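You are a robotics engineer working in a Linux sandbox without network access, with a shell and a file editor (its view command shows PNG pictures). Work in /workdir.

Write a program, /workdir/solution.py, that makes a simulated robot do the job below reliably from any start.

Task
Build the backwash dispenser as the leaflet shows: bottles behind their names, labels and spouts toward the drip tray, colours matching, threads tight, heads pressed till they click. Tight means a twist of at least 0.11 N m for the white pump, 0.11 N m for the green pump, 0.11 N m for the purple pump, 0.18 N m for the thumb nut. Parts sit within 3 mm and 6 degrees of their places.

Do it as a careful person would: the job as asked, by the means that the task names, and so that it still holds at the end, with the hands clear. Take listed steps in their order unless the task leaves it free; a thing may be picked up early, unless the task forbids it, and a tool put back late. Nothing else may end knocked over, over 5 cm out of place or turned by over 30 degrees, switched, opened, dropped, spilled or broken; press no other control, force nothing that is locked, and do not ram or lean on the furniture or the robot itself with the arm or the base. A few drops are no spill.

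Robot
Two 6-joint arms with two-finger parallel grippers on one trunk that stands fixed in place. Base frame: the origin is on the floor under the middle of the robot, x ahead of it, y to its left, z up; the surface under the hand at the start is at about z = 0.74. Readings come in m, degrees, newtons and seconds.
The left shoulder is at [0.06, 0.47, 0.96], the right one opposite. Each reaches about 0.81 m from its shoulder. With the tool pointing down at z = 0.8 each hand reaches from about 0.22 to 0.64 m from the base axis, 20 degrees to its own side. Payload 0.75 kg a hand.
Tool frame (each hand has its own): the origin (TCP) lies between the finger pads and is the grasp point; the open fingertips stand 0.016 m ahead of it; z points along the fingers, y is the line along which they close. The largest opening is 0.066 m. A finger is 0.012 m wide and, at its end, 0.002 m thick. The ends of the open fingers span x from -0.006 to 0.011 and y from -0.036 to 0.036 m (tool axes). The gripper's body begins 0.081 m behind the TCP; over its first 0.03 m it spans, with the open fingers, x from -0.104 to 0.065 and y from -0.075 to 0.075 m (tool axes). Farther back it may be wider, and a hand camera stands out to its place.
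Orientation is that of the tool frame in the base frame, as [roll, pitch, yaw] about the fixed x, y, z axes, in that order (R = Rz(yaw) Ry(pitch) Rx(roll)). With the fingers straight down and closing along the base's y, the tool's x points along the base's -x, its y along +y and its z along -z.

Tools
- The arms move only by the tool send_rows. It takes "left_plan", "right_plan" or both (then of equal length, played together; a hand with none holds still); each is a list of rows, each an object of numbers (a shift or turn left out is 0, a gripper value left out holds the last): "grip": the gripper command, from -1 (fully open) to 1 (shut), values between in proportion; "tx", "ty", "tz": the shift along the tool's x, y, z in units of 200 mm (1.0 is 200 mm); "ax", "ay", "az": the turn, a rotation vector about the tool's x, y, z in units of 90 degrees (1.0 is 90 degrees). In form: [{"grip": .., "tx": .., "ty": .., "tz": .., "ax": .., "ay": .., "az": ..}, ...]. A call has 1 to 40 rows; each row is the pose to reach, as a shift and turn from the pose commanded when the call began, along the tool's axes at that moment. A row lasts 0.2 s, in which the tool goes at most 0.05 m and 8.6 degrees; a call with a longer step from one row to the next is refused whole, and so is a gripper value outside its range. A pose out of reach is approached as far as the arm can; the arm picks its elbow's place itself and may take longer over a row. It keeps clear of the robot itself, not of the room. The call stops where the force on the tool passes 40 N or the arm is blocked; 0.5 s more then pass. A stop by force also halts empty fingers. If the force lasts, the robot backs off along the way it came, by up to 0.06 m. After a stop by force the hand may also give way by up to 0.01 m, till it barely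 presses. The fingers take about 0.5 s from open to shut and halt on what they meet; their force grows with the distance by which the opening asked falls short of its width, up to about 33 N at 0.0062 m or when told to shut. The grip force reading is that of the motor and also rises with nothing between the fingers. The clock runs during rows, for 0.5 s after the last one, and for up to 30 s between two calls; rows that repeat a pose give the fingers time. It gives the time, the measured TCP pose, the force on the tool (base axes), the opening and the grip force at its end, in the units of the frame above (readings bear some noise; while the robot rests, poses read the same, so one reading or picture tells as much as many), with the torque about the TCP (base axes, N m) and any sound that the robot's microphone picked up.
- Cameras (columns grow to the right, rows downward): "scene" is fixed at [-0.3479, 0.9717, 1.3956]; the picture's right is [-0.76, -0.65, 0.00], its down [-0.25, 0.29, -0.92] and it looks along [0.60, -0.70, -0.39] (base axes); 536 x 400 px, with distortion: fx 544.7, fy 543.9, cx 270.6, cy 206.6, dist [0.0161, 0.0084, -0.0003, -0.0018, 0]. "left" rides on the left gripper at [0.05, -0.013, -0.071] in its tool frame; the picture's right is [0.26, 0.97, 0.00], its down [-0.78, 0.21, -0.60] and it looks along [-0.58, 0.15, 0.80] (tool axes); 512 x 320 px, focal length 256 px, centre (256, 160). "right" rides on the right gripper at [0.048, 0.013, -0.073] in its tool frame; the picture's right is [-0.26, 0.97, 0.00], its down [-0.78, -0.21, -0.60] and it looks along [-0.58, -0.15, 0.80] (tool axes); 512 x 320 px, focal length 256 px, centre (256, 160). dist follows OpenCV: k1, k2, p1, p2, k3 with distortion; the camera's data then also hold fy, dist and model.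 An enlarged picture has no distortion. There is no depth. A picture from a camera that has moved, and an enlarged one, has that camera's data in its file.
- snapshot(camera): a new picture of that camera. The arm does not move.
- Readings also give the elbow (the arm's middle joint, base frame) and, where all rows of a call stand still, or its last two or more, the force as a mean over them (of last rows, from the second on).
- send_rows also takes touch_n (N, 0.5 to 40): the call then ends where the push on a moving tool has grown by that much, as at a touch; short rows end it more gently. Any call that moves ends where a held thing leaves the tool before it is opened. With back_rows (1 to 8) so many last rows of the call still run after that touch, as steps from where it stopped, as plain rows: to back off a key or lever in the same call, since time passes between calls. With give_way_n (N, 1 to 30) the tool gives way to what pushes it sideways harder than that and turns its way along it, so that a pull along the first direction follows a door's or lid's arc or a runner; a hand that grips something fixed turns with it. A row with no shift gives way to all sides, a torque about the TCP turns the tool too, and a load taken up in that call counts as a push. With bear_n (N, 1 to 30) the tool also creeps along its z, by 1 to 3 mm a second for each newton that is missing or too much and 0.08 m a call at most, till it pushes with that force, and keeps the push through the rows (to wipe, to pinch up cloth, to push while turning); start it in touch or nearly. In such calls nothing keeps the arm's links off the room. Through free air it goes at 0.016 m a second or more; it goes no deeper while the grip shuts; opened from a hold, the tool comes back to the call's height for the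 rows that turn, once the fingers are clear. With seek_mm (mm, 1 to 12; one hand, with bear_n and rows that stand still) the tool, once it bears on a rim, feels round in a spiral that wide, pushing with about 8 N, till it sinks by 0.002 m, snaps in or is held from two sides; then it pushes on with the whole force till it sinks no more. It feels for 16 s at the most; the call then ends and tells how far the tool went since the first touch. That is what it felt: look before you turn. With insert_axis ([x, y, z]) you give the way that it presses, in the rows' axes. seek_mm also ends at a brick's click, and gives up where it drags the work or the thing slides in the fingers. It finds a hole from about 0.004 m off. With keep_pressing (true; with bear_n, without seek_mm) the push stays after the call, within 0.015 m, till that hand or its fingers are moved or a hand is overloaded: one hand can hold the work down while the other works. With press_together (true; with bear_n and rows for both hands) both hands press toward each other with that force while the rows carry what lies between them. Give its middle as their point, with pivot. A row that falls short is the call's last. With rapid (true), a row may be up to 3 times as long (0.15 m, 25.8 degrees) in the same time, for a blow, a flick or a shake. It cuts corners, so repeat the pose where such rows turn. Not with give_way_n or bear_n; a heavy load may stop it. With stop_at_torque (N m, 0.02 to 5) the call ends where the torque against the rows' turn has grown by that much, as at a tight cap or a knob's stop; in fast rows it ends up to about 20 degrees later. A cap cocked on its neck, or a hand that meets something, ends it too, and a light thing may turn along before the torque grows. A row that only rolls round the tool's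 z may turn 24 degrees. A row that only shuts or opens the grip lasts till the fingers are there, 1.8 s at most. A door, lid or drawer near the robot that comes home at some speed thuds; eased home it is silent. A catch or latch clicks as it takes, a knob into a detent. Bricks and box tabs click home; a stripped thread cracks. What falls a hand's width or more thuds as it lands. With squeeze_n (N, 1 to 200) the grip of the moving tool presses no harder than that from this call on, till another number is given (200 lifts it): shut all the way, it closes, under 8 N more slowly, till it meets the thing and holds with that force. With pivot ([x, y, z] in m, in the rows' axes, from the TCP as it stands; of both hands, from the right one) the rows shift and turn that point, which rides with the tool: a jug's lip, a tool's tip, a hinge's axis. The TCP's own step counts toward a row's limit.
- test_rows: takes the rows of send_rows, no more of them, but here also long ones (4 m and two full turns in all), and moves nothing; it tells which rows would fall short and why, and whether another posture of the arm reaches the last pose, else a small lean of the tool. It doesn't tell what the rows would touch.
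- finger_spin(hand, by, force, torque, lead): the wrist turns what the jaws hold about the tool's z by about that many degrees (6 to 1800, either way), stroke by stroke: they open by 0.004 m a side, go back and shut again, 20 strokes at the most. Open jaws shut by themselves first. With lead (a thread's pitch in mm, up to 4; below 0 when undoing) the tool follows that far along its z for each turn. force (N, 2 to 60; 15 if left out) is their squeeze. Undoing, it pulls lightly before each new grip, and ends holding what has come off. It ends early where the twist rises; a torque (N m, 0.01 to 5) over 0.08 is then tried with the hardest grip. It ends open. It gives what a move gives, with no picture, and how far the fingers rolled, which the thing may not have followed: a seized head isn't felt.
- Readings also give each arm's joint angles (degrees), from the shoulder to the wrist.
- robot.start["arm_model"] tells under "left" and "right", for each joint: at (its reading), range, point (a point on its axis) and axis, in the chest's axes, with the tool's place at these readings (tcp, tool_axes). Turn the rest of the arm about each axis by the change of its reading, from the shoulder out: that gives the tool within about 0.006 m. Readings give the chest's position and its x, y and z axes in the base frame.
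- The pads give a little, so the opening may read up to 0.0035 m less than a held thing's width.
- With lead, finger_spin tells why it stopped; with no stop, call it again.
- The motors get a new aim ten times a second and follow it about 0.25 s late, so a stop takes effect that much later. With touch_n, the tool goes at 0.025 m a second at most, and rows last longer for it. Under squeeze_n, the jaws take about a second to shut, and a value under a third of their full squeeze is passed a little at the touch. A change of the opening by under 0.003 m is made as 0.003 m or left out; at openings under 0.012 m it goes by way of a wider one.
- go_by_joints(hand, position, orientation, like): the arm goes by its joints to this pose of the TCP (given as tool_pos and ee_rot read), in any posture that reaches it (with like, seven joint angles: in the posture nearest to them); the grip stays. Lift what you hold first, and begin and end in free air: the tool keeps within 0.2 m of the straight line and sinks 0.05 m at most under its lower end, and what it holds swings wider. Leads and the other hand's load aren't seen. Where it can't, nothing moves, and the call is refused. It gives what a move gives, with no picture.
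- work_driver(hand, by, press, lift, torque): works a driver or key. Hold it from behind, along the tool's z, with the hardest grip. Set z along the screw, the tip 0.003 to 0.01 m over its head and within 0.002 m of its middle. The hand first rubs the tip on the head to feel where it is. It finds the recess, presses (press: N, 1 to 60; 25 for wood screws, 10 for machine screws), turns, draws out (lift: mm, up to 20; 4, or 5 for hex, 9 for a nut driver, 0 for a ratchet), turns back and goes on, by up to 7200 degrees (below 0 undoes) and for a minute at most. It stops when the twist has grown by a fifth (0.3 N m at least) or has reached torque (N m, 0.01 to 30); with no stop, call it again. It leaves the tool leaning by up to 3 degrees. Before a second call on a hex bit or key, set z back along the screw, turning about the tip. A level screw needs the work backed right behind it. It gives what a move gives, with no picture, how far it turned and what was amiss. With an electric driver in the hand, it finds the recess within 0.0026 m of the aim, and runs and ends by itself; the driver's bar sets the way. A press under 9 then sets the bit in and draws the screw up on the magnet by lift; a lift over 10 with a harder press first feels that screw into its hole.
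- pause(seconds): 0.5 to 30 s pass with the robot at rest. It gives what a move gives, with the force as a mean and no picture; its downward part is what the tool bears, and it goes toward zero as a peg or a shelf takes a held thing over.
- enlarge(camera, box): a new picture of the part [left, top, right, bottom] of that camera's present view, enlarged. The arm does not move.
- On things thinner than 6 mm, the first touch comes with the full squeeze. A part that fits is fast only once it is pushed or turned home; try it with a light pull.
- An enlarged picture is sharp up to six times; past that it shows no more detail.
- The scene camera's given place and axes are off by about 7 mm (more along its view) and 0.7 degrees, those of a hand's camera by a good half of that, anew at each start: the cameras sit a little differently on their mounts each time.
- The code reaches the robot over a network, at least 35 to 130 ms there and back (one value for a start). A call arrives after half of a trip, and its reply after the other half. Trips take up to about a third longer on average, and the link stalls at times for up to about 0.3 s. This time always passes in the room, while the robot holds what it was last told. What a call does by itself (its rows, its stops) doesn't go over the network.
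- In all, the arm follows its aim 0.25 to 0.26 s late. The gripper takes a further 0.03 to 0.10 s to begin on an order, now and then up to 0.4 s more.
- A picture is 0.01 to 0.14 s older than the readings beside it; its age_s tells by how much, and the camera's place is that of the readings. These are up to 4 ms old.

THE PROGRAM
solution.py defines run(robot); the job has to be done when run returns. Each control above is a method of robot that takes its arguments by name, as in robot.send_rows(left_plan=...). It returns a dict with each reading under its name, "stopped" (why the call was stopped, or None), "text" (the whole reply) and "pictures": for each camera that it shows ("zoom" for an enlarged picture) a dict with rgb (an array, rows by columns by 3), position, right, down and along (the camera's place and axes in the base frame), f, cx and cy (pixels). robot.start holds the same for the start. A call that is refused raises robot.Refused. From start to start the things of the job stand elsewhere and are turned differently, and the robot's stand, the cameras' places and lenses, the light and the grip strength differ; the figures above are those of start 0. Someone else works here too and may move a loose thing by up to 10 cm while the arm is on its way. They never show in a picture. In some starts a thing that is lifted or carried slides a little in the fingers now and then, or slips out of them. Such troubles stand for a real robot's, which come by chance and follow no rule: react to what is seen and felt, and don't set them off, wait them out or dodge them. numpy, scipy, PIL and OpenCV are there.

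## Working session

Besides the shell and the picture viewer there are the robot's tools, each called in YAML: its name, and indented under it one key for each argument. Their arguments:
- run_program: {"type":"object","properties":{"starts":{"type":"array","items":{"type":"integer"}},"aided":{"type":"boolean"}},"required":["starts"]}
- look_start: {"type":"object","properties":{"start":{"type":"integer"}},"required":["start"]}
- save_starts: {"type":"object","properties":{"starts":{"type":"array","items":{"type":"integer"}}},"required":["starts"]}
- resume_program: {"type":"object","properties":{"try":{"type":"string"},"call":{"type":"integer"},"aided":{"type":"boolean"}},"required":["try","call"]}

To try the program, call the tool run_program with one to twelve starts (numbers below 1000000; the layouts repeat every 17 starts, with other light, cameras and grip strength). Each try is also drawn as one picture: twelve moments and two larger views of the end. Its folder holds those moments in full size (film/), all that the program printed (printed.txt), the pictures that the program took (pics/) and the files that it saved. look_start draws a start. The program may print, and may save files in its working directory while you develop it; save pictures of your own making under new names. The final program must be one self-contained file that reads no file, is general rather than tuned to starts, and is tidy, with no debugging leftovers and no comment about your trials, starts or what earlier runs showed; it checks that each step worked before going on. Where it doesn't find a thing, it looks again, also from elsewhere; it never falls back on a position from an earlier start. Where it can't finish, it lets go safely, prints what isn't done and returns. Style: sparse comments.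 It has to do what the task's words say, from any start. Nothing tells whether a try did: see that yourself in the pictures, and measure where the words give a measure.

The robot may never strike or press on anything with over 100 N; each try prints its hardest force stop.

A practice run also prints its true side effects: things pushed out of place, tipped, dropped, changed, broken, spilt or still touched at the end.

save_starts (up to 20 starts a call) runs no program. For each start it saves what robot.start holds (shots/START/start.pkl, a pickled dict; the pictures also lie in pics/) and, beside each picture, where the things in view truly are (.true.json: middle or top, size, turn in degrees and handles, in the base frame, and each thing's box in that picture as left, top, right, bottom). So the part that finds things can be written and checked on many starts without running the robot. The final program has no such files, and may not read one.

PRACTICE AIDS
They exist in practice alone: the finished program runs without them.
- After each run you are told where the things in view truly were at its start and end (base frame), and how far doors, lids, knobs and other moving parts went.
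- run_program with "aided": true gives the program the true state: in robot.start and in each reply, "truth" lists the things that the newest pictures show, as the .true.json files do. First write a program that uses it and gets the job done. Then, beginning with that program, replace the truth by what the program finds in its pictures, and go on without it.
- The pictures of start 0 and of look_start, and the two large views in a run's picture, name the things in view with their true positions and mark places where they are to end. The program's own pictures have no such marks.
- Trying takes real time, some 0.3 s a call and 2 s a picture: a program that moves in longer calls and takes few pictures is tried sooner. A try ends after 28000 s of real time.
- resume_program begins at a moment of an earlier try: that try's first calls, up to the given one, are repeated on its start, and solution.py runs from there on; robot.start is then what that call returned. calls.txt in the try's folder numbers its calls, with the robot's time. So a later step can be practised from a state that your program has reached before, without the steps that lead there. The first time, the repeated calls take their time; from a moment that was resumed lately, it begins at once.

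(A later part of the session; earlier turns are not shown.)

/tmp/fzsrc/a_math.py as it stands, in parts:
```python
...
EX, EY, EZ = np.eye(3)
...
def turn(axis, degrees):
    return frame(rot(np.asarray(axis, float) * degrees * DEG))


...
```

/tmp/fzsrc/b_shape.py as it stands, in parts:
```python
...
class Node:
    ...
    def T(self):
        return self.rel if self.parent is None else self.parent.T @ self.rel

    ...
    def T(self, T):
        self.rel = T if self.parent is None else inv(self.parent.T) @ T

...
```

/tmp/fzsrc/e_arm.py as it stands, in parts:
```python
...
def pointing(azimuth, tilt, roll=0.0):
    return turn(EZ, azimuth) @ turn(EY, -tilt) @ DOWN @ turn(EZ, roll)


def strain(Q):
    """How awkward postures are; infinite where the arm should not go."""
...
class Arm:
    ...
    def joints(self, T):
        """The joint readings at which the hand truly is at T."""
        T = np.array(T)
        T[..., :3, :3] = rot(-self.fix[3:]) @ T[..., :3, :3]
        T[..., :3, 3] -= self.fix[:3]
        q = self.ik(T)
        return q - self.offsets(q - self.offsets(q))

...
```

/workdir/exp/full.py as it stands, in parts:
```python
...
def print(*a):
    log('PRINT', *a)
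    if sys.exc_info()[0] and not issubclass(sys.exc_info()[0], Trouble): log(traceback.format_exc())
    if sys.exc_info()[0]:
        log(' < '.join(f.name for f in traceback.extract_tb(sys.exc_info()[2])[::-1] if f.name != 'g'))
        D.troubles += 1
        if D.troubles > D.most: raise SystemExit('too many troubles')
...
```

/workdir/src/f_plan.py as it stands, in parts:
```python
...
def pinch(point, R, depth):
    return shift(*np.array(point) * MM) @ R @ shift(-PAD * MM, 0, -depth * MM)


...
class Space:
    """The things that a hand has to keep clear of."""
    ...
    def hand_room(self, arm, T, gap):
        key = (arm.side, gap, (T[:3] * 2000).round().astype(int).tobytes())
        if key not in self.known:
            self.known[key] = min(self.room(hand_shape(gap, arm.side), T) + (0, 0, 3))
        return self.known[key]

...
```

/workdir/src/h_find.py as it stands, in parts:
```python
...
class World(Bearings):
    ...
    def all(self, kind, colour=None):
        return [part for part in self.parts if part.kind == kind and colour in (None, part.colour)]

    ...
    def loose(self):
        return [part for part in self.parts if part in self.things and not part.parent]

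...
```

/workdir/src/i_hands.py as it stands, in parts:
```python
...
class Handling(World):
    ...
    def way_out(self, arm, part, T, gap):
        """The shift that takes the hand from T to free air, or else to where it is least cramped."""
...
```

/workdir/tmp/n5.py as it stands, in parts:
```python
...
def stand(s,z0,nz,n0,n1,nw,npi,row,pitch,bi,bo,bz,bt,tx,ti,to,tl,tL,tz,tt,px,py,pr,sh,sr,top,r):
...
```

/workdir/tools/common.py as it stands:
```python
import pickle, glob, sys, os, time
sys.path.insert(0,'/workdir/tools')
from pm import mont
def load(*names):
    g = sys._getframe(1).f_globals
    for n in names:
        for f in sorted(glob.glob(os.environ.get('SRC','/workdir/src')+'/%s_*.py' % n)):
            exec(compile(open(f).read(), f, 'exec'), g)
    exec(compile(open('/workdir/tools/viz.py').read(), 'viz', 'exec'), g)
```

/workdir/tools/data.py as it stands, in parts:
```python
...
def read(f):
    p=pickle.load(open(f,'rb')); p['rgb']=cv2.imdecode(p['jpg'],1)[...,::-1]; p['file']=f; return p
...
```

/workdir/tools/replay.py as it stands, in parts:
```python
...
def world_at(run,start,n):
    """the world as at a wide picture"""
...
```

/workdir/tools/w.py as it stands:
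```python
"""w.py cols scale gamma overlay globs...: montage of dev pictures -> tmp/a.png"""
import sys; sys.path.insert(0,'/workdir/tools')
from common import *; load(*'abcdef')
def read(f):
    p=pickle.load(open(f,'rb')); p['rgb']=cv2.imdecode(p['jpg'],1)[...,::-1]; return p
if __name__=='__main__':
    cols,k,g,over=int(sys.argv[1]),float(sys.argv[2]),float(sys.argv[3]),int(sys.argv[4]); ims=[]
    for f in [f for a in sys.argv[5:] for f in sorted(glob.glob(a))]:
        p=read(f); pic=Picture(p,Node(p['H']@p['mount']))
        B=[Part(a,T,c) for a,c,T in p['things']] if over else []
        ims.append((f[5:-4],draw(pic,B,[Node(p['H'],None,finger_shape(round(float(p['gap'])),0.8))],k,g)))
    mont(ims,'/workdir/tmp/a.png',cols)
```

```bash
cd /workdir && python tools/w.py 2 1 1.3 0 runs/038_start158/p00393w.pkl runs/038_start158/p00394z.pkl runs/038_start158/p00396w.pkl runs/038_start158/p00399w.pkl
```

```text
(no output)
```

View /workdir/tmp/a.png

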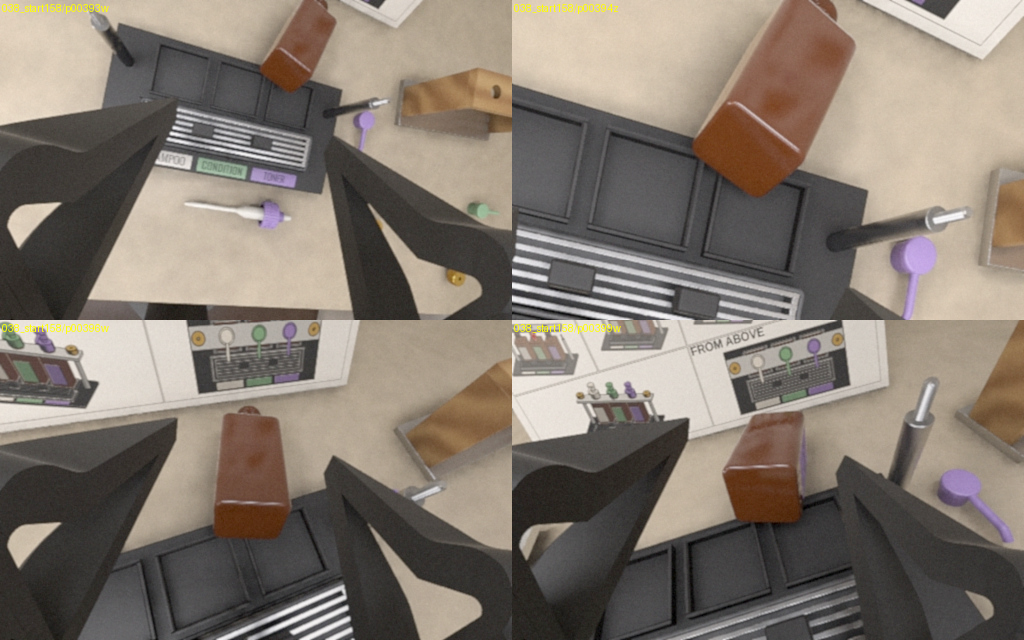

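```bash
cd /workdir && cat > tmp/m52.py <<'EOF'
exec(open('/workdir/tools/replay.py').read())
w,arm=world_at(38,158,399)
b=[x for x in w.all('bottle') if x.colour=='purple'][0]
print(b.T.round(3), b.middle, w.stand.T.round(3))
sp=Space([t for t in w.things if t is not b and t not in w.loose()], w.bounds)
for z in (12,20,30,45):
  for depth in (10,4):
    for skew in (-30,-20,-10,0,10,20,30):
        G=np.array([pinch((0,0,z), pointing(az,tilt)@turn(EX,skew), depth) for az in range(0,360,90) for tilt in np.arange(-180,180,7.5)])
        for a in w.arms:
            H=b.T@G; s=strain(a.joints(H)); ok=np.where((s<np.inf)&(H[:,2,2]<0)&(np.abs(H[:,2,1])<.65))[0]
            r=[(round(s[i],1), round(sp.hand_room(a,H[i],66)), round(sp.way_out(a,H[i],66)[0],1)) for i in ok]
            if r: print(z,depth,skew,a.name,r)
EOF
python tmp/m52.py; sed -n 1,110p src/e_arm.py
```

```text
[[-0.27  0.31  0.91  0.58]
 [ 0.11  0.95 -0.29 -0.  ]
 [-0.96  0.02 -0.29  0.79]
 [ 0.    0.    0.    1.  ]] [ 0.64 -0.02  0.77] [[ 1.   -0.05  0.    0.52]
 [ 0.05  1.    0.    0.04]
 [ 0.    0.    1.    0.74]
 [ 0.    0.    0.    1.  ]]
12 10 -30 left [(np.float64(3.3), -29, inf), (np.float64(2.2), -23, inf), (np.float64(3.5), -22, inf), (np.float64(3.5), -12, inf), (np.float64(1.8), -3, inf), (np.float64(5.3), 7, np.float64(2.2)), (np.float64(5.4), -43, inf)]
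12 10 -30 right [(np.float64(2.5), -10, inf), (np.float64(3.3), -14, inf), (np.float64(1.5), -6, inf), (np.float64(1.1), -2, inf), (np.float64(1.1), 0, inf), (np.float64(0.8), 2, inf), (np.float64(0.8), -5, inf), (np.float64(1.5), -10, inf)]
12 10 -20 left [(np.float64(4.1), -26, inf), (np.float64(5.4), -23, inf), (np.float64(5.3), -42, inf)]
12 10 -20 right [(np.float64(5.2), 2, np.float64(8.6)), (np.float64(3.6), 5, np.float64(2.7)), (np.float64(3.1), 6, np.float64(1.4)), (np.float64(3.4), -4, inf)]
12 10 -10 left [(np.float64(1.3), -24, inf), (np.float64(1.8), -18, inf), (np.float64(3.5), -12, inf), (np.float64(2.8), -3, inf), (np.float64(1.7), 8, np.float64(0.5)), (np.float64(5.6), 11, np.float64(1.9)), (np.float64(2.7), -41, inf)]
12 10 0 left [(np.float64(2.2), -10, inf), (np.float64(2.6), 9, np.float64(0.7)), (np.float64(1.6), -4, inf), (np.float64(1.5), -10, inf), (np.float64(2.5), -24, inf), (np.float64(1.6), -16, inf), (np.float64(1.5), -6, inf), (np.float64(2.2), 2, np.float64(7.6)), (np.float64(4.9), 13, np.float64(1.6))]
12 10 10 left [(np.float64(1.4), -11, inf), (np.float64(3.2), -12, inf), (np.float64(2.2), 19, np.float64(0.6)), (np.float64(2.6), 13, np.float64(1.4)), (np.float64(3.5), 3, np.float64(3.9)), (np.float64(1.9), 0, inf)]
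12 10 20 left [(np.float64(4.1), 20, np.float64(1.3)), (np.float64(2.1), 15, np.float64(1.2))]
12 10 20 right [(np.float64(3.6), -6, inf), (np.float64(3.1), 8, np.float64(1.0)), (np.float64(3.4), 6, np.float64(1.6)), (np.float64(4.6), 4, np.float64(3.4))]
12 10 30 left [(np.float64(3.8), -11, inf), (np.float64(7.3), -12, inf), (np.float64(3.8), 18, np.float64(1.3)), (np.float64(1.8), 14, np.float64(0.7)), (np.float64(3.4), 6, np.float64(2.0)), (np.float64(3.6), -4, inf), (np.float64(2.2), -7, inf)]
12 10 30 right [(np.float64(1.7), -20, inf), (np.float64(1.0), -11, inf), (np.float64(0.9), 2, np.float64(6.5)), (np.float64(1.1), 1, inf), (np.float64(1.0), 0, inf), (np.float64(1.2), -3, inf), (np.float64(2.6), -7, inf), (np.float64(5.9), -13, inf)]
12 4 -30 left [(np.float64(3.7), -31, inf), (np.float64(2.7), -22, inf), (np.float64(4.0), -22, inf), (np.float64(3.8), -15, inf), (np.float64(2.5), -9, inf), (np.float64(6.7), 4, np.float64(3.7)), (np.float64(5.8), -44, inf)]
12 4 -30 right [(np.float64(4.5), -12, inf), (np.float64(2.3), -9, inf), (np.float64(1.5), -6, inf), (np.float64(1.5), -1, inf), (np.float64(1.2), -1, inf), (np.float64(1.2), -7, inf), (np.float64(1.9), -7, inf)]
12 4 -20 left [(np.float64(4.5), -28, inf), (np.float64(5.9), -23, inf), (np.float64(8.0), 5, np.float64(4.4)), (np.float64(5.7), -43, inf)]
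12 4 -20 right [(np.float64(4.8), 5, np.float64(3.6)), (np.float64(4.2), 2, np.float64(8.7))]
12 4 -10 left [(np.float64(1.8), -26, inf), (np.float64(2.3), -21, inf), (np.float64(3.8), -17, inf), (np.float64(3.0), -6, inf), (np.float64(2.5), 2, np.float64(4.9))]
12 4 0 left [(np.float64(2.8), -11, inf), (np.float64(3.6), 5, np.float64(2.1)), (np.float64(2.3), -5, inf), (np.float64(2.1), -10, inf), (np.float64(2.2), -16, inf), (np.float64(2.2), -9, inf), (np.float64(3.1), -4, inf)]
12 4 10 left [(np.float64(1.7), -9, inf), (np.float64(3.6), -11, inf), (np.float64(3.1), 16, np.float64(0.9)), (np.float64(2.9), 8, np.float64(1.4)), (np.float64(3.8), -1, inf), (np.float64(2.4), -4, inf)]
12 4 20 left [(np.float64(5.6), 17, np.float64(1.8)), (np.float64(2.6), 13, np.float64(1.2))]
12 4 20 right [(np.float64(4.1), 5, np.float64(2.1)), (np.float64(4.5), 7, np.float64(2.4))]
12 4 30 left [(np.float64(4.0), -11, inf), (np.float64(7.6), -12, inf), (np.float64(5.2), 17, np.float64(1.7)), (np.float64(2.4), 13, np.float64(0.9)), (np.float64(3.7), 5, np.float64(2.3)), (np.float64(4.2), 0, inf), (np.float64(2.6), -6, inf)]
12 4 30 right [(np.float64(2.2), -20, inf), (np.float64(1.4), -12, inf), (np.float64(1.3), -1, inf), (np.float64(1.5), 1, inf), (np.float64(1.4), 0, inf), (np.float64(1.9), -5, inf), (np.float64(3.6), -11, inf)]
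20 10 -30 left [(np.float64(3.6), -32, inf), (np.float64(2.7), -22, inf), (np.float64(4.0), -24, inf), (np.float64(3.7), -13, inf), (np.float64(2.7), -7, inf), (np.float64(7.8), 4, np.float64(4.5))]
20 10 -30 right [(np.float64(4.6), -14, inf), (np.float64(2.2), -11, inf), (np.float64(1.4), -7, inf), (np.float64(1.4), -5, inf), (np.float64(1.2), -1, inf), (np.float64(1.1), -9, inf), (np.float64(1.8), -10, inf)]
20 10 -20 left [(np.float64(4.8), -29, inf), (np.float64(6.3), -24, inf), (np.float64(6.0), -44, inf)]
20 10 -20 right [(np.float64(4.6), 3, np.float64(7.1)), (np.float64(3.9), 3, np.float64(4.5))]
20 10 -10 left [(np.float64(1.9), -26, inf), (np.float64(2.5), -21, inf), (np.float64(4.0), -19, inf), (np.float64(3.1), -7, inf), (np.float64(2.9), 0, inf)]
20 10 0 left [(np.float64(3.0), -12, inf), (np.float64(4.2), 5, np.float64(1.9)), (np.float64(2.6), -5, inf), (np.float64(2.3), -11, inf), (np.float64(2.4), -16, inf), (np.float64(2.4), -11, inf), (np.float64(3.6), -2, inf)]
20 10 10 left [(np.float64(1.9), -7, inf), (np.float64(3.8), -13, inf), (np.float64(3.7), 16, np.float64(1.1)), (np.float64(3.0), 9, np.float64(1.4)), (np.float64(4.0), -1, inf), (np.float64(2.6), -4, inf)]
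20 10 20 left [(np.float64(2.8), 15, np.float64(1.0)), (np.float64(6.0), 9, np.float64(2.8))]
20 10 20 right [(np.float64(3.9), 5, np.float64(2.2)), (np.float64(4.3), 4, np.float64(5.4))]
20 10 30 left [(np.float64(3.9), -10, inf), (np.float64(7.5), -13, inf), (np.float64(2.7), 16, np.float64(1.0)), (np.float64(3.6), 8, np.float64(1.6)), (np.float64(4.2), 2, np.float64(7.7)), (np.float64(2.6), -5, inf)]
20 10 30 right [(np.float64(2.1), -20, inf), (np.float64(1.3), -14, inf), (np.float64(1.2), -1, inf), (np.float64(1.4), -2, inf), (np.float64(1.4), -4, inf), (np.float64(1.8), -8, inf), (np.float64(3.6), -12, inf)]
20 4 -30 left [(np.float64(4.1), -33, inf), (np.float64(3.3), -24, inf), (np.float64(4.7), -22, inf), (np.float64(4.2), -16, inf), (np.float64(3.7), -11, inf)]
20 4 -30 right [(np.float64(6.2), -15, inf), (np.float64(3.2), -14, inf), (np.float64(2.1), -11, inf), (np.float64(1.9), -5, inf), (np.float64(1.7), -1, inf), (np.float64(1.6), -8, inf), (np.float64(2.4), -10, inf)]
20 4 -20 left [(np.float64(5.3), -30, inf), (np.float64(6.9), -22, inf)]
20 4 -10 left [(np.float64(2.5), -28, inf), (np.float64(3.1), -22, inf), (np.float64(4.5), -21, inf), (np.float64(3.6), -8, inf), (np.float64(4.1), -5, inf)]
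20 4 0 left [(np.float64(3.6), -8, inf), (np.float64(3.2), -10, inf), (np.float64(3.4), -15, inf)]
20 4 10 left [(np.float64(2.4), -12, inf), (np.float64(5.2), 13, np.float64(1.6)), (np.float64(3.6), 5, np.float64(2.3)), (np.float64(4.5), -1, inf), (np.float64(3.2), -4, inf)]
20 4 20 left [(np.float64(3.7), 16, np.float64(1.3)), (np.float64(6.1), 11, np.float64(2.8))]
20 4 30 left [(np.float64(4.2), -10, inf), (np.float64(3.7), 16, np.float64(1.3)), (np.float64(4.2), 11, np.float64(1.8)), (np.float64(4.8), 3, np.float64(4.7)), (np.float64(3.2), -6, inf)]
20 4 30 right [(np.float64(2.7), -21, inf), (np.float64(1.8), -14, inf), (np.float64(1.7), -4, inf), (np.float64(1.9), -2, inf), (np.float64(1.9), -4, inf), (np.float64(2.6), -11, inf), (np.float64(5.0), -15, inf)]
30 10 -30 left [(np.float64(4.2), -35, inf), (np.float64(3.5), -22, inf), (np.float64(5.0), -20, inf), (np.float64(4.4), -16, inf), (np.float64(4.6), -11, inf)]
30 10 -30 right [(np.float64(3.3), -14, inf), (np.float64(2.1), -14, inf), (np.float64(1.9), -10, inf), (np.float64(1.7), -5, inf), (np.float64(1.6), -11, inf), (np.float64(2.3), -9, inf)]
30 10 -20 left [(np.float64(5.8), -31, inf), (np.float64(7.7), -20, inf)]
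30 10 -10 left [(np.float64(2.9), -29, inf), (np.float64(3.6), -22, inf), (np.float64(4.9), -22, inf), (np.float64(4.0), -12, inf)]
30 10 10 left [(np.float64(2.7), -11, inf), (np.float64(4.1), 6, np.float64(2.0)), (np.float64(4.9), 0, inf), (np.float64(3.7), -6, inf)]
30 10 20 left [(np.float64(4.6), 19, np.float64(1.5)), (np.float64(6.0), 13, np.float64(2.7))]
30 10 30 left [(np.float64(4.2), -8, inf), (np.float64(4.6), 20, np.float64(1.5)), (np.float64(4.4), 14, np.float64(1.8)), (np.float64(5.1), 4, np.float64(3.2)), (np.float64(3.5), -5, inf)]
30 10 30 right [(np.float64(2.7), -22, inf), (np.float64(1.8), -13, inf), (np.float64(1.7), -7, inf), (np.float64(1.9), -6, inf), (np.float64(1.9), -10, inf), (np.float64(2.8), -14, inf), (np.float64(5.4), -14, inf)]
30 4 -30 left [(np.float64(4.4), -24, inf), (np.float64(5.8), -22, inf), (np.float64(5.1), -18, inf)]
30 4 -30 right [(np.float64(4.7), -13, inf), (np.float64(2.9), -14, inf), (np.float64(2.6), -10, inf), (np.float64(2.3), -5, inf), (np.float64(2.3), -7, inf), (np.float64(3.0), -10, inf)]
30 4 -20 left [(np.float64(6.6), -33, inf), (np.float64(8.6), -23, inf)]
30 4 -10 left [(np.float64(4.5), -24, inf), (np.float64(5.6), -22, inf), (np.float64(4.9), -18, inf)]
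30 4 10 left [(np.float64(5.2), 2, np.float64(9.2)), (np.float64(5.7), 0, inf), (np.float64(4.6), -8, inf)]
30 4 20 left [(np.float64(6.5), 11, np.float64(2.9))]
30 4 30 left [(np.float64(5.3), 13, np.float64(2.1)), (np.float64(6.0), 4, np.float64(4.2)), (np.float64(4.5), -2, inf)]
30 4 30 right [(np.float64(2.5), -18, inf), (np.float64(2.4), -13, inf), (np.float64(2.5), -6, inf), (np.float64(2.7), -10, inf), (np.float64(3.9), -13, inf)]
45 10 -30 right [(np.float64(3.6), -14, inf), (np.float64(3.1), -12, inf), (np.float64(2.8), -11, inf), (np.float64(2.7), -10, inf)]
45 10 -20 left [(np.float64(10.7), -23, inf)]
45 10 30 right [(np.float64(2.8), -23, inf), (np.float64(2.8), -19, inf), (np.float64(3.0), -11, inf), (np.float64(3.3), -14, inf), (np.float64(5.0), -14, inf)]
45 4 -30 right [(np.float64(4.9), -11, inf), (np.float64(4.0), -13, inf), (np.float64(3.7), -13, inf)]
45 4 30 right [(np.float64(3.7), -21, inf), (np.float64(3.9), -13, inf), (np.float64(4.4), -14, inf)]


# ---------------------------------------------------------------- arms

UPPER, ELBOW_SET, FOREARM, HAND = 0.3, 0.06, 0.3, 0.2
FLANGE = np.array([[0, 0, 1.0], [0, 1, 0], [-1, 0, 0]])
DOWN = frame(np.diag([-1.0, 1, -1]))
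PLAY = np.array([0.3, 0.7, 0.33, 0.07, 0.13, 0.22])     # degrees by which friction holds each joint back
SAG = np.array([0, -0.8, 0.35, 0, -0.55, 0])            # degrees by which weight does
STIFF = np.array([200, 220, 200, 200, 200, 20]) * DEG ** 2      # J per square degree
WIDEST = 66


class Trouble(Exception):
    pass


def pointing(azimuth, tilt, roll=0.0):
    return turn(EZ, azimuth) @ turn(EY, -tilt) @ DOWN @ turn(EZ, roll)


def strain(Q):
    """How awkward postures are; infinite where the arm should not go."""
    waist, shoulder, elbow, roll, bend, spin = np.moveaxis(Q, -1, 0)
    ok = ((abs(waist) < 85) & (shoulder > -50) & (shoulder < 67) & (elbow > 33) & (elbow < 150)
          & (abs(roll) < 171) & (bend > 9) & (bend < 122) & (abs(spin) < 171))
    excess = [(shoulder - 55) / 7, (62 - elbow) / 14, (elbow - 130) / 12, (abs(roll) - 140) / 16,
              (30 - bend) / 9, (bend - 105) / 9, (abs(spin) - 145) / 13]
    return np.where(ok, (np.maximum(excess, 0) ** 2).sum(0), np.inf)


def possible(Q):
    return ((Q > (-90, -55, 28, -175, 8, -175)) & (Q < (90, 69, 152, 175, 122, 175))).all()


class Arm:
    def __init__(self, link, name):
        self.link, self.name, self.side = link, name, 1 if name == 'left' else -1
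        self.shoulder = np.array([0.06, 0.47 * self.side, 0]) + link.reading['chest position']
        self.parking = self.ik(shift(0.3, 0.39 * self.side, 1.12) @ pointing(-18 * self.side, 10))
        self.errors = np.zeros(9)
        self.fix = np.zeros(6)
        self.hand = Node(np.eye(4))
        self.fingers, self.pinch = Node(np.eye(4), self.hand), Node(np.eye(4), self.hand)
        self.held, self.origin, self.width, self.casts, self.astray = None, None, 0, [], False
        self.update()
        start = link.robot.start['pictures'][name]
        axes = Rotation.from_matrix(np.c_[start['right'], start['down'], start['along']]).as_matrix()
        self.camera = Node(inv(self.read) @ frame(axes, start['position']), self.hand)
        self.body = Node(np.eye(4), self.hand, hand_shape(None, self.side), self.camera)
        self.rest_here()
        self.map_view(Picture(start, self.camera))

    def __repr__(self):
        return self.name

    @property
    def load(self):
        return self.pinch.rel @ self.held.rel

    @property
    def empty(self):
        return self.gap < self.width / 2

    def fk(self, q):
        A = turn(EZ, q[0]) @ turn(EY, q[1])
        F = shift(*self.shoulder) @ A @ shift(ELBOW_SET, 0, UPPER) @ turn(EY, q[2] - 90) @ shift(FOREARM)
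        return F @ turn(EX, q[3]) @ turn(EY, q[4]) @ turn(EX, q[5]) @ frame(FLANGE, (HAND, 0, 0))

    def ik(self, T):
        w = T[..., :3, 3] - HAND * T[..., :3, 2] - self.shoulder
        upper, d = np.hypot(UPPER, ELBOW_SET), norm(w)
        waist, rise = np.arctan2(w[..., 1], w[..., 0]), np.arcsin(w[..., 2] / d)
        lift = np.arccos(np.clip((upper ** 2 + d * d - FOREARM ** 2) / (2 * upper * d), -1, 1))
        pitch = np.arccos(np.clip((FOREARM ** 2 + d * d - upper ** 2) / (2 * FOREARM * d), -1, 1)) - rise
        shoulder = np.arctan2(UPPER, ELBOW_SET) - rise - lift
        x, y, z = np.moveaxis(T[..., :3, :3] @ FLANGE.T, (-2, -1), (0, 1))
        x, y = x * np.cos(waist) + y * np.sin(waist), y * np.cos(waist) - x * np.sin(waist)
        x, z = x * np.cos(pitch) - z * np.sin(pitch), z * np.cos(pitch) + x * np.sin(pitch)
        return np.stack([waist, shoulder, pitch - shoulder + np.pi / 2, np.arctan2(y[0], -z[0]),
                         np.arccos(np.clip(x[0], -1, 1)), np.arctan2(x[1], x[2])], -1) / DEG

    def offsets(self, q, errors=None):
        """How far the joints truly are from their readings."""
        e = self.errors if errors is None else errors
        a = np.moveaxis(q, -1, 0) * DEG
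        pitch = a[1] + a[2] - np.pi / 2
        droop = np.cos(pitch) * np.cos(a[4]) * np.cos(a[3]) - np.sin(pitch) * np.sin(a[4])
        return e[:6] + np.stack([0 * pitch, e[6] * (np.sin(a[1] + 0.2) - 0.6), e[7] * (np.cos(pitch) - 0.85),
                                 -e[8] * np.cos(pitch) * np.sin(a[4]) * np.sin(a[3]), e[8] * droop, 0 * pitch], -1)

    def pose(self, q):
        T = self.fk(q + self.offsets(q))
        return frame(rot(self.fix[3:]) @ T[:3, :3], T[:3, 3] + self.fix[:3])

    def joints(self, T):
        """The joint readings at which the hand truly is at T."""
        T = np.array(T)
        T[..., :3, :3] = rot(-self.fix[3:]) @ T[..., :3, :3]
        T[..., :3, 3] -= self.fix[:3]
        q = self.ik(T)
        return q - self.offsets(q - self.offsets(q))

    def load_at(self, q):
        return apply(self.pose(q) @ self.load, self.held.shape.middle)

    def bearing(self, q, X, slack):
        """The posture like q that has the load at X, tilted by at most some degrees."""
        T = self.pose(q) @ self.load
        T = turn(unit(np.cross(T[:3, 2], EZ)), max(angle(T[:3, 2], EZ) - slack, 0)) @ T
```

```bash
cd /workdir; cat exp/spies.py; cat exp/drops.py; cat src/i_hands.py
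```

```text
spy(Handling, 'track', lambda r, w, arm, part, *a: (bool(r), part, '%.2f %.0f' % w.note[:2], tw(w.note[2]), tw(w.note[3])))
spy(Handling, 'measure', lambda r, w, arm, *a: ('%.2f %.0f' % (r, w.note[0]), tw(w.note[1]), 'sd', tw(w.note[2]), 'gap %.1f' % arm.gap, arm.force))
spy(Handling, 'find_stand', lambda r, w, arm: (arm, '%.2f' % w.note[0], tw(w.note[1]), ps(w.stand.T)))
spy(Handling, 'take', lambda r, w, p, m: (r, p, 'gap %.1f of %.1f' % (m.arm.gap, m.width), tw(twist(inv(p.T @ m.grasp) @ m.arm.hand.T))))
spy(Fetching, 'plan', lambda m, w, p, *a: m and '==== %s %s cost %.1f %s grasp %s lean %.0f/%.0f q %s %s' % (p, m.arm, m.cost, 'relay' if m.then else 'direct', ps(m.grasp), 180 - tilt_of(p.T @ m.grasp), 180 - tilt_of(m.goal @ m.grasp), m.arm.joints(p.T @ m.grasp).round(), m.arm.joints(m.goal @ m.grasp).round()))
spy(World, 'discover', lambda r, w, arm, wide: (arm, wide.n, w.missing()))
spy(World, 'recheck', lambda r, w, part, *a: (r, part, part in w.rough, ps(part.T)))
spy(Fetching, 'drag', lambda r, w, h, goal: (ps(h.T), ps(goal)))
def true_off(part):
    """truth of the part in the true stand's axes"""
    T = [t for t in D.truth.values() if kind_of(t['name']) == part.kind and part.colour in (None, colour_of(t['name'])) and t['n'] > D.n - 5]
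    if not T or 'dispenser stand' not in D.truth: return ''
    t = min(T, key=lambda t: norm(t['centre'] - part.middle)); S = D.truth['dispenser stand']
    P = frame(D.w.stand.T, (*S['centre'][:2], TABLE)) @ inv(D.w.stand.T) @ part.T
    return 'err %s tilt %s' % (((apply(P, part.shape.middle) - t['centre']) / MM).round(1), t['tilt'])
spy(Job, 'sight', lambda f, w, arm, part, seat, *a: '%s sc %.2f F %s %s' % (w.off(part, seat.T), f, arm.force, true_off(part)))
_edge = Arm.edge
def edge(self, T, scale, point):
    r = _edge(self, T, scale, point); m = -self.miss(getattr(self, 'final', T), point)
    D.edges and log('   e', (m / margins(1, 1)).round(1), self.taut[:3].round(1), self.force)
    return r
Arm.edge = edge
_sink = Arm.sink
def sink(self, T, *a, **k):
    self.final = T; r = _sink(self, T, *a, **k); del self.final; log('sink', r, (-self.miss(T, a[1]) / margins(1, 1)).round(1), self.force); return r
Arm.sink = sink
spy(Arm, 'wiggle', lambda r, a, T, point, *b, **k: ((-a.miss(T, point) / margins(1, 1)).round(1), a.force))
def START(): return int(os.getcwd().split("start")[-1]) if "start" in os.getcwd() else 0
def truth_of(part):
    T = [t for t in D.w.link.reading.get('truth') or [] if kind_of(t['name']) == part.kind]
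    t = min(T, key=lambda t: norm(t['centre'] - part.middle)) if T else None
    return t and (t['centre'], t['foot_top_z'], t['yaw'], t['tilt'])
spy(Handling, 'find_hand', lambda f, w, arm, *a, **k: (tw(w.note), ' '.join('%s %.2f/%.0f' % (b.kind, f.score(b), s) for b, s in f.seen.items() if s > 8)))
spy(Job, 'wrench', lambda r, w, p: (p, r[0], 'lean %.0f' % (180 - tilt_of(r[1])), r[2], r[0].joints(shift(*p.p) @ r[1]).round(), r[0].joints(shift(*p.p) @ turn(EZ, -r[2]) @ r[1]).round()))
_swing = Job.swing
def swing(w, arm, H, axis, start, end, *a, **k):
    r = _swing(w, arm, H, axis, start, end, *a, **k)
    if end < start: log('stroke', end, k.get('stop_at_torque'), bool(r), 'tz %.2f went %.0f' % (arm.torque[2], yaw_of(arm.hand.T @ inv(H))), (apply(inv(w.stand.T), axis) / MM).round(1), arm.gap)
    return r
Job.swing = swing
spy(Job, 'examine', lambda r, w, p: (r, p))
spy(Handling, 'haul', lambda r, w, arm, T, *a: (tw(arm.miss(T, (0, 0, 0))), arm.force, arm.gap))
# practice only: lets chosen parts go in mid-carry, to test the recovery
D.most = 24; D.dropping = None; D.rng = np.random.default_rng(START())
D.drops = list(D.rng.choice(['tray', 'grid', 'bottle', 'bottle', 'bar', 'nut', 'pump', 'head', 'head'], 5, replace=False))
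_travel = Bearings.travel
def travel(w, arm, q, *a):
    if arm.held and arm.held.kind in D.drops and norm(arm.pose(q)[:3, 3] - arm.hand.p) > 0.1 and norm((arm.load_at(q) - w.place(arm.held)[:3, 3])[:2]) < 0.03:
        D.drops.remove(arm.held.kind); D.dropping = arm
    try: return _travel(w, arm, q, *a)
    finally: D.dropping = None
Bearings.travel = travel
_send = Arm.send
def send(arm, poses, gap=None, **o):
    if D.dropping is not arm: return _send(arm, poses, gap, **o)
    D.dropping = None; k = max(1, int(len(poses) * D.rng.uniform(0.15, 0.85)))
    _send(arm, poses[:k]); log('PRINT DROP', arm.held, ps(arm.held.T)); _send(arm, poses[k:k + 3], min(arm.gap + 12, WIDEST)); _send(arm, [arm.command], 0)
    raise Trouble(f'the {arm.held} slipped out')
Arm.send = send


# ---------------------------------------------------------------- picking up and putting down

IN_GRIP = spread((2.5, 0.7, 2.5), (2, 5, 2))


def lattice(*reaches):
    """Shifts of up to some mm along each axis."""
    return np.array(list(itertools.product(*[np.arange(-(r // 1.5), r // 1.5 + 1) for r in reaches]))) * 1.5 * MM


def merit(score, fit, part, start):
    """Ranks fits by the edges that they explain, less a little for moving the part."""
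    moved = norm(apply(part.T, part.shape.corners) - apply(start, part.shape.corners)).max()
    return (score - 0.5 - 0.3 * np.sqrt(moved)) * np.sqrt(fit.seen.get(part, 0))


class Handling(World):
    def track(self, arm, part, reach):
        """Measures a part that lies close before the hand."""
        wide, others, home, hand, found = arm.picture(), self.bodies(part), part.T, arm.hand.rel, []
        level = [T for _, T in search(wide, part, [home], reach, others, 1.2, 2)]
        for T in [home] + level + sweep([wide], part, [home], lattice(reach, reach, 6), others, 3):
            sag = shift(z=(home - T)[2, 3])
            part.T, arm.hand.rel = sag @ T, sag @ hand
            for span in (4, 2):
                fit = Fit([wide], [part], {part: looseness(part), arm.hand: spread((1, 1, 2.5), 0.25)}, others, span,
                          {arm.hand: hand})
            X = apply(part.T, part.shape.spots)
            score = fit.score(part) - np.mean((wide.at(wide.tints, X) == BARE) & wide.shows(X, others))
            found.append((merit(score, fit, part, home), score, part.T, arm.hand.rel))
            arm.hand.rel = hand
        _, score, *best = max(found, key=lambda f: f[0])
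        self.note = score, fit.seen.get(part, 0), twist(inv(home) @ best[0]), twist(inv(hand) @ best[1])
        part.T, arm.hand.rel = best if score > 0.55 else (home, hand)
        arm.trust_sight()
        return score > 0.55

    def way_out(self, arm, part, T, gap):
        """The shift that takes the hand from T to free air, or else to where it is least cramped."""
        end = self.space(part).way_out(arm, T, gap)[1]
        if end is not None:
            return end[:3, 3] - T[:3, 3]
        inward = unit((arm.shoulder - T[:3, 3]) * (1, 1, 0))
        return self.space(arm=arm).roomiest(arm, T, gap, 20, [
            length * unit(up * EZ + back * inward - T[:3, 2])
            for length, up, back in itertools.product((0.05, 0.035, 0.02), (0, 1, 5), (0, 0.5, 1.5, 4))])

    def take(self, part, move):
        """Closes the hand on the part; tells whether the part was there."""
        arm = move.arm
        back = self.way_out(arm, part, part.T @ move.grasp, move.gap)
        self.go(arm, arm.joints(shift(*back) @ part.T @ move.grasp))
        if not self.track(arm, part, 12):
            return False
        arm.slide(shift(*0.45 * back) @ part.T @ move.grasp, gap=move.gap, rest=1)
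        if self.track(arm, part, 4):
            arm.slide(part.T @ move.grasp, 0.15)
            arm.settle(part.T @ move.grasp, margins(1.5, 2), tries=3)
            arm.grip(0)
            if abs(arm.gap + 1 - move.width) < 3.5:
                aside = apply(inv(arm.hand.T) @ part.T @ move.grasp, (PAD * MM, 0, 8 * MM))[1]
                part.T = shift(*-aside * arm.hand.T[:3, 1]) @ part.T
                self.hold(arm, part)
                return True
            arm.grip(move.gap)
        arm.slide(shift(*back) @ part.T @ move.grasp)
        arm.grip(WIDEST)
        return False

    def hold(self, arm, part):
        arm.pinch.rel = shift(PAD * MM, 0, 8 * MM)
        part.attach(arm.pinch)
        arm.held, arm.width = part, arm.gap
        arm.origin = None if part.fallen else part.T, inv(arm.load)

    def lift(self, arm, height):
        """Raises the part; a bottle that lay on its side swings down in the fingers meanwhile."""
        for step in 5 * [0.026] if arm.held.kind == 'bottle' and tilt_of(arm.held.T) > 45 else [height]:
            slants = [(0, 0), *itertools.product(() if self.depth_in_seat(arm.held) else (0.3, 0.7), range(0, 360, 45))]
            shifts = [step * apply(turn(EZ, way), (slant, 0, 1)) for slant, way in slants]
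            arm.slide(shift(*self.space(arm=arm).roomiest(arm, arm.hand.T, int(arm.gap), 3, shifts)) @ arm.hand.T, 0.2)
            self.measure(arm)

    def best_fit(self, pics, part, node, cov, poses):
        """Fits the part, by moving the node, from where it is and from other poses; keeps the best and gives its score."""
        home, start, others, found = node.rel, part.T, self.bodies(part), []
        carrier = inv(start) @ node.T
        for T in [start] + poses:
            node.T = T @ carrier
            fit = Fit(pics, [part], {node: cov}, others, 3)
            score = fit.score(part) if fit.seen.get(part, 0) > min(200 * part.shape.radius, 14) else 0
            found.append((merit(score + 0.04 * (T is start), fit, part, start), score, node.rel))
        _, score, best = max(found, key=lambda f: f[0])
        self.note = fit.seen.get(part, 0), twist(inv(home) @ best), np.sqrt(np.diag(fit.cov(node)))
        node.rel = best if score > 0.55 else home
        return score

    def measure(self, arm, pics=None):
        """Finds how the part sits in the fingers, in which it may slide and pivot."""
        pics, part, P = pics or [arm.picture()], arm.held, arm.pinch.T
        poses = [P @ turn(EY, a) @ part.rel for a in 6 * np.sinh(np.arange(-13, 14) / 5)]
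        poses += [part.T @ turn(EZ, a) for a in range(-28, 29, 4) if part.kind in ('head', 'bottle')]
        shifts = apply(frame(P), lattice(12, 0, 12))
        return self.best_fit(pics, part, arm.pinch, IN_GRIP, sweep(pics, part, poses, shifts, self.bodies(part)))

    def carrying(self, arm, T):
        """The hand's pose that has its part at T."""
        return T @ inv(arm.held.T) @ arm.hand.T

    def release(self, arm, onto=None):
        part, arm.held = arm.held, None
        part.attach(onto)
        arm.grip(arm.width + 1 + LET_GO, rows=2)
        return part

    def withdraw(self, arm, part):
        arm.slide(shift(*self.way_out(arm, part, arm.hand.T, int(arm.gap))) @ arm.hand.T, 0.3)
        arm.grip(WIDEST)

    def put_down(self, arm, goal):
        H = self.carrying(arm, goal)
        H[2, 3] += max(TABLE - apply(H, arm.fingers.shape.corners)[:, 2].min(), 0)
        arm.slide(shift(z=8 * MM) @ H)
        arm.slide(shift(z=-4 * MM) @ H, 0.08, free=False)
        part = self.release(arm)
        part.T = shift(z=goal[2, 3] - part.p[2]) @ part.T
        part.fallen = part.kind != 'pump' and bool(tilt_of(goal) > 45) or part.fallen and part.kind == 'nut'
        if tilt_of(goal) < 45:
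            part.T = flat(*part.p, yaw_of(part.T))
        self.withdraw(arm, part)

    def haul(self, arm, target, via=()):
        """Slides what the hand grips along the table, leading the arm by as much as it lags."""
        lead = np.zeros(2)
        for _ in range(5):
            stopped, via = arm.slide(shift(*lead) @ target, 0.12, via, free=False), ()
            short = (target[:3, 3] - arm.hand.p)[:2]
            if stopped or norm(short) < 4 * MM:
                break
            lead = np.clip(lead + 0.9 * short, -0.04, 0.04)
        arm.relax()

    def assembly(self):
        return [b for b in self.things if self.stand in b.chain()]

    def find_hand(self, arm, loose=(), reach=5):
        """Fits the hand, and the loose nodes, to what its own camera shows of the dispenser."""
        wide, free = arm.picture(), {arm.hand: spread(3, 0.3), **dict(loose)}
        priors = {node: node.rel for node in free}
        for span in (reach, 2.5):
            fit = Fit([wide], self.assembly(), free, self.bodies(), span, priors)
        self.note = twist(inv(priors[arm.hand]) @ arm.hand.rel)
        arm.trust_sight()
        return fit

    def reach_for(self, arm, part, H, gap):
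        """Brings the empty hand to a part of the dispenser."""
        back = self.way_out(arm, part, H, gap)
        self.go(arm, arm.joints(shift(*back) @ H))
        self.find_hand(arm, reach=9)
        arm.slide(shift(*0.45 * back) @ H, gap=gap, rest=1)
        self.find_hand(arm)
        arm.slide(H, 0.15)

    def find_stand(self, arm):
        """Fits the hand to the dispenser from afar; where the joints disagree by much, the stand has moved."""
        wide, hand, best = arm.picture(), arm.hand.rel, (0, arm.hand.rel)
        for reach, turns in ((5, 0), (12, 1), (30, 4), (110, 12)):
            poses = [self.stand.T @ turn(EZ, 2 * k) for k in range(-turns, turns + 1)]
            for _, T in search(wide, self.stand, poses, reach, self.bodies(self.stand), 2 + reach / 40, 1 + (reach > 5)):
                arm.hand.rel = self.stand.T @ inv(T) @ hand
                for span in (6, 3):
                    fit = Fit([wide], self.assembly(), {arm.hand: spread(4, 0.6)}, self.bodies(), span)
                best = max(best, (fit.score(self.stand), arm.hand.rel), key=lambda b: b[0])
                arm.hand.rel = hand
            if best[0] > 0.75:
                break
        moved = hand @ inv(best[1]) @ self.stand.T
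        self.note = best[0], twist(inv(self.stand.T) @ moved)
        if best[0] < 0.6:
            return False
        arm.hand.rel = best[1]
        ends = np.array([(0, y * MM, 0) for y in pm(POST)])
        if norm((apply(moved, ends) - apply(self.stand.T, ends))[:, :2]).max() > 6 * MM:
            self.stand.T = flat(*moved[:2, 3], TABLE, yaw_of(moved))
            arm.hand.rel = self.stand.T @ inv(moved) @ hand
        arm.trust_sight()
        return True

    def watch(self, arm, X):
        """Brings the other arm's camera to where it shows the points X and the stand."""
        other, middle, been = self.other(arm), X.mean(0), [self.other(arm).camera.p]
        S = apply(self.stand.T @ shift(z=2 * MM), self.stand.shape.edges[::40, :3])
        weights = np.r_[np.full(len(X), 1 / len(X)), np.full(len(S), 0.7 / len(S))]

        def aside(Q, C):
            d = C[:, :3, 3] - middle
            new = np.all([norm(C[:, :3, 3] - p) > 0.08 for p in been], axis=0)
            return new * (d[:, 1] * other.side > 0.1) * np.clip(1.6 - unit(d)[:, 2], 0, 1)
        self.parked = []
        for _ in range(3):
            self.travel(other, self.vantage(other, np.r_[X, S], weights, [middle, (middle + self.stand.p) / 2],
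                                            (0.3, 0.36, 0.45), self.things + [arm.fingers, arm.body], 0.33, aside)[1])
            if self.find_stand(other):
                return
            been.append(other.camera.p)
        raise Trouble('the stand is not where it was')

    def sight(self, arm, part, seat):
        """Fits both hands, a part and what it is to sit on to both cameras' pictures."""
        other, fixed = self.other(arm), [b for b in self.assembly() if b is not part]
        X = np.r_[apply(part.T, part.shape.corners), apply(seat.T, part.shape.corners * (1.3, 1.1, 0.1))]
        wide = other.picture()
        pics = [arm.picture(), wide] + other.enlarge(wide, X, 5)
        free = {arm.hand: spread(2, 0.3), other.hand: spread(1.5, 0.3)}
        if seat.parent is not self.stand:
            free[seat.parent] = spread((0.5, 0.5, 0.05), 0.02)
        priors = {node: node.rel for node in free}
        Fit(pics, fixed, free, self.bodies(), 6)
        if arm.held:
            free[arm.pinch] = IN_GRIP
            self.measure(arm, pics)
        else:
            free[part] = spread(2, (2, 2, 0.01 if part.kind in ROUND else 2))
            turned = [seat.T @ turn(EZ, a) for a in (range(-30, 31, 3) if part.kind == 'head' else [0])]
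            poses = sweep(pics, part, [part.T] + turned, lattice(6, 9, 6), self.bodies(part))
            self.best_fit(pics, part, part, free[part], [seat.T] + poses)
        fit = Fit(pics, fixed + [part], free, self.bodies(), 2, priors)
        for each in self.arms:
            each.trust_sight()
        return fit.score(part)
```

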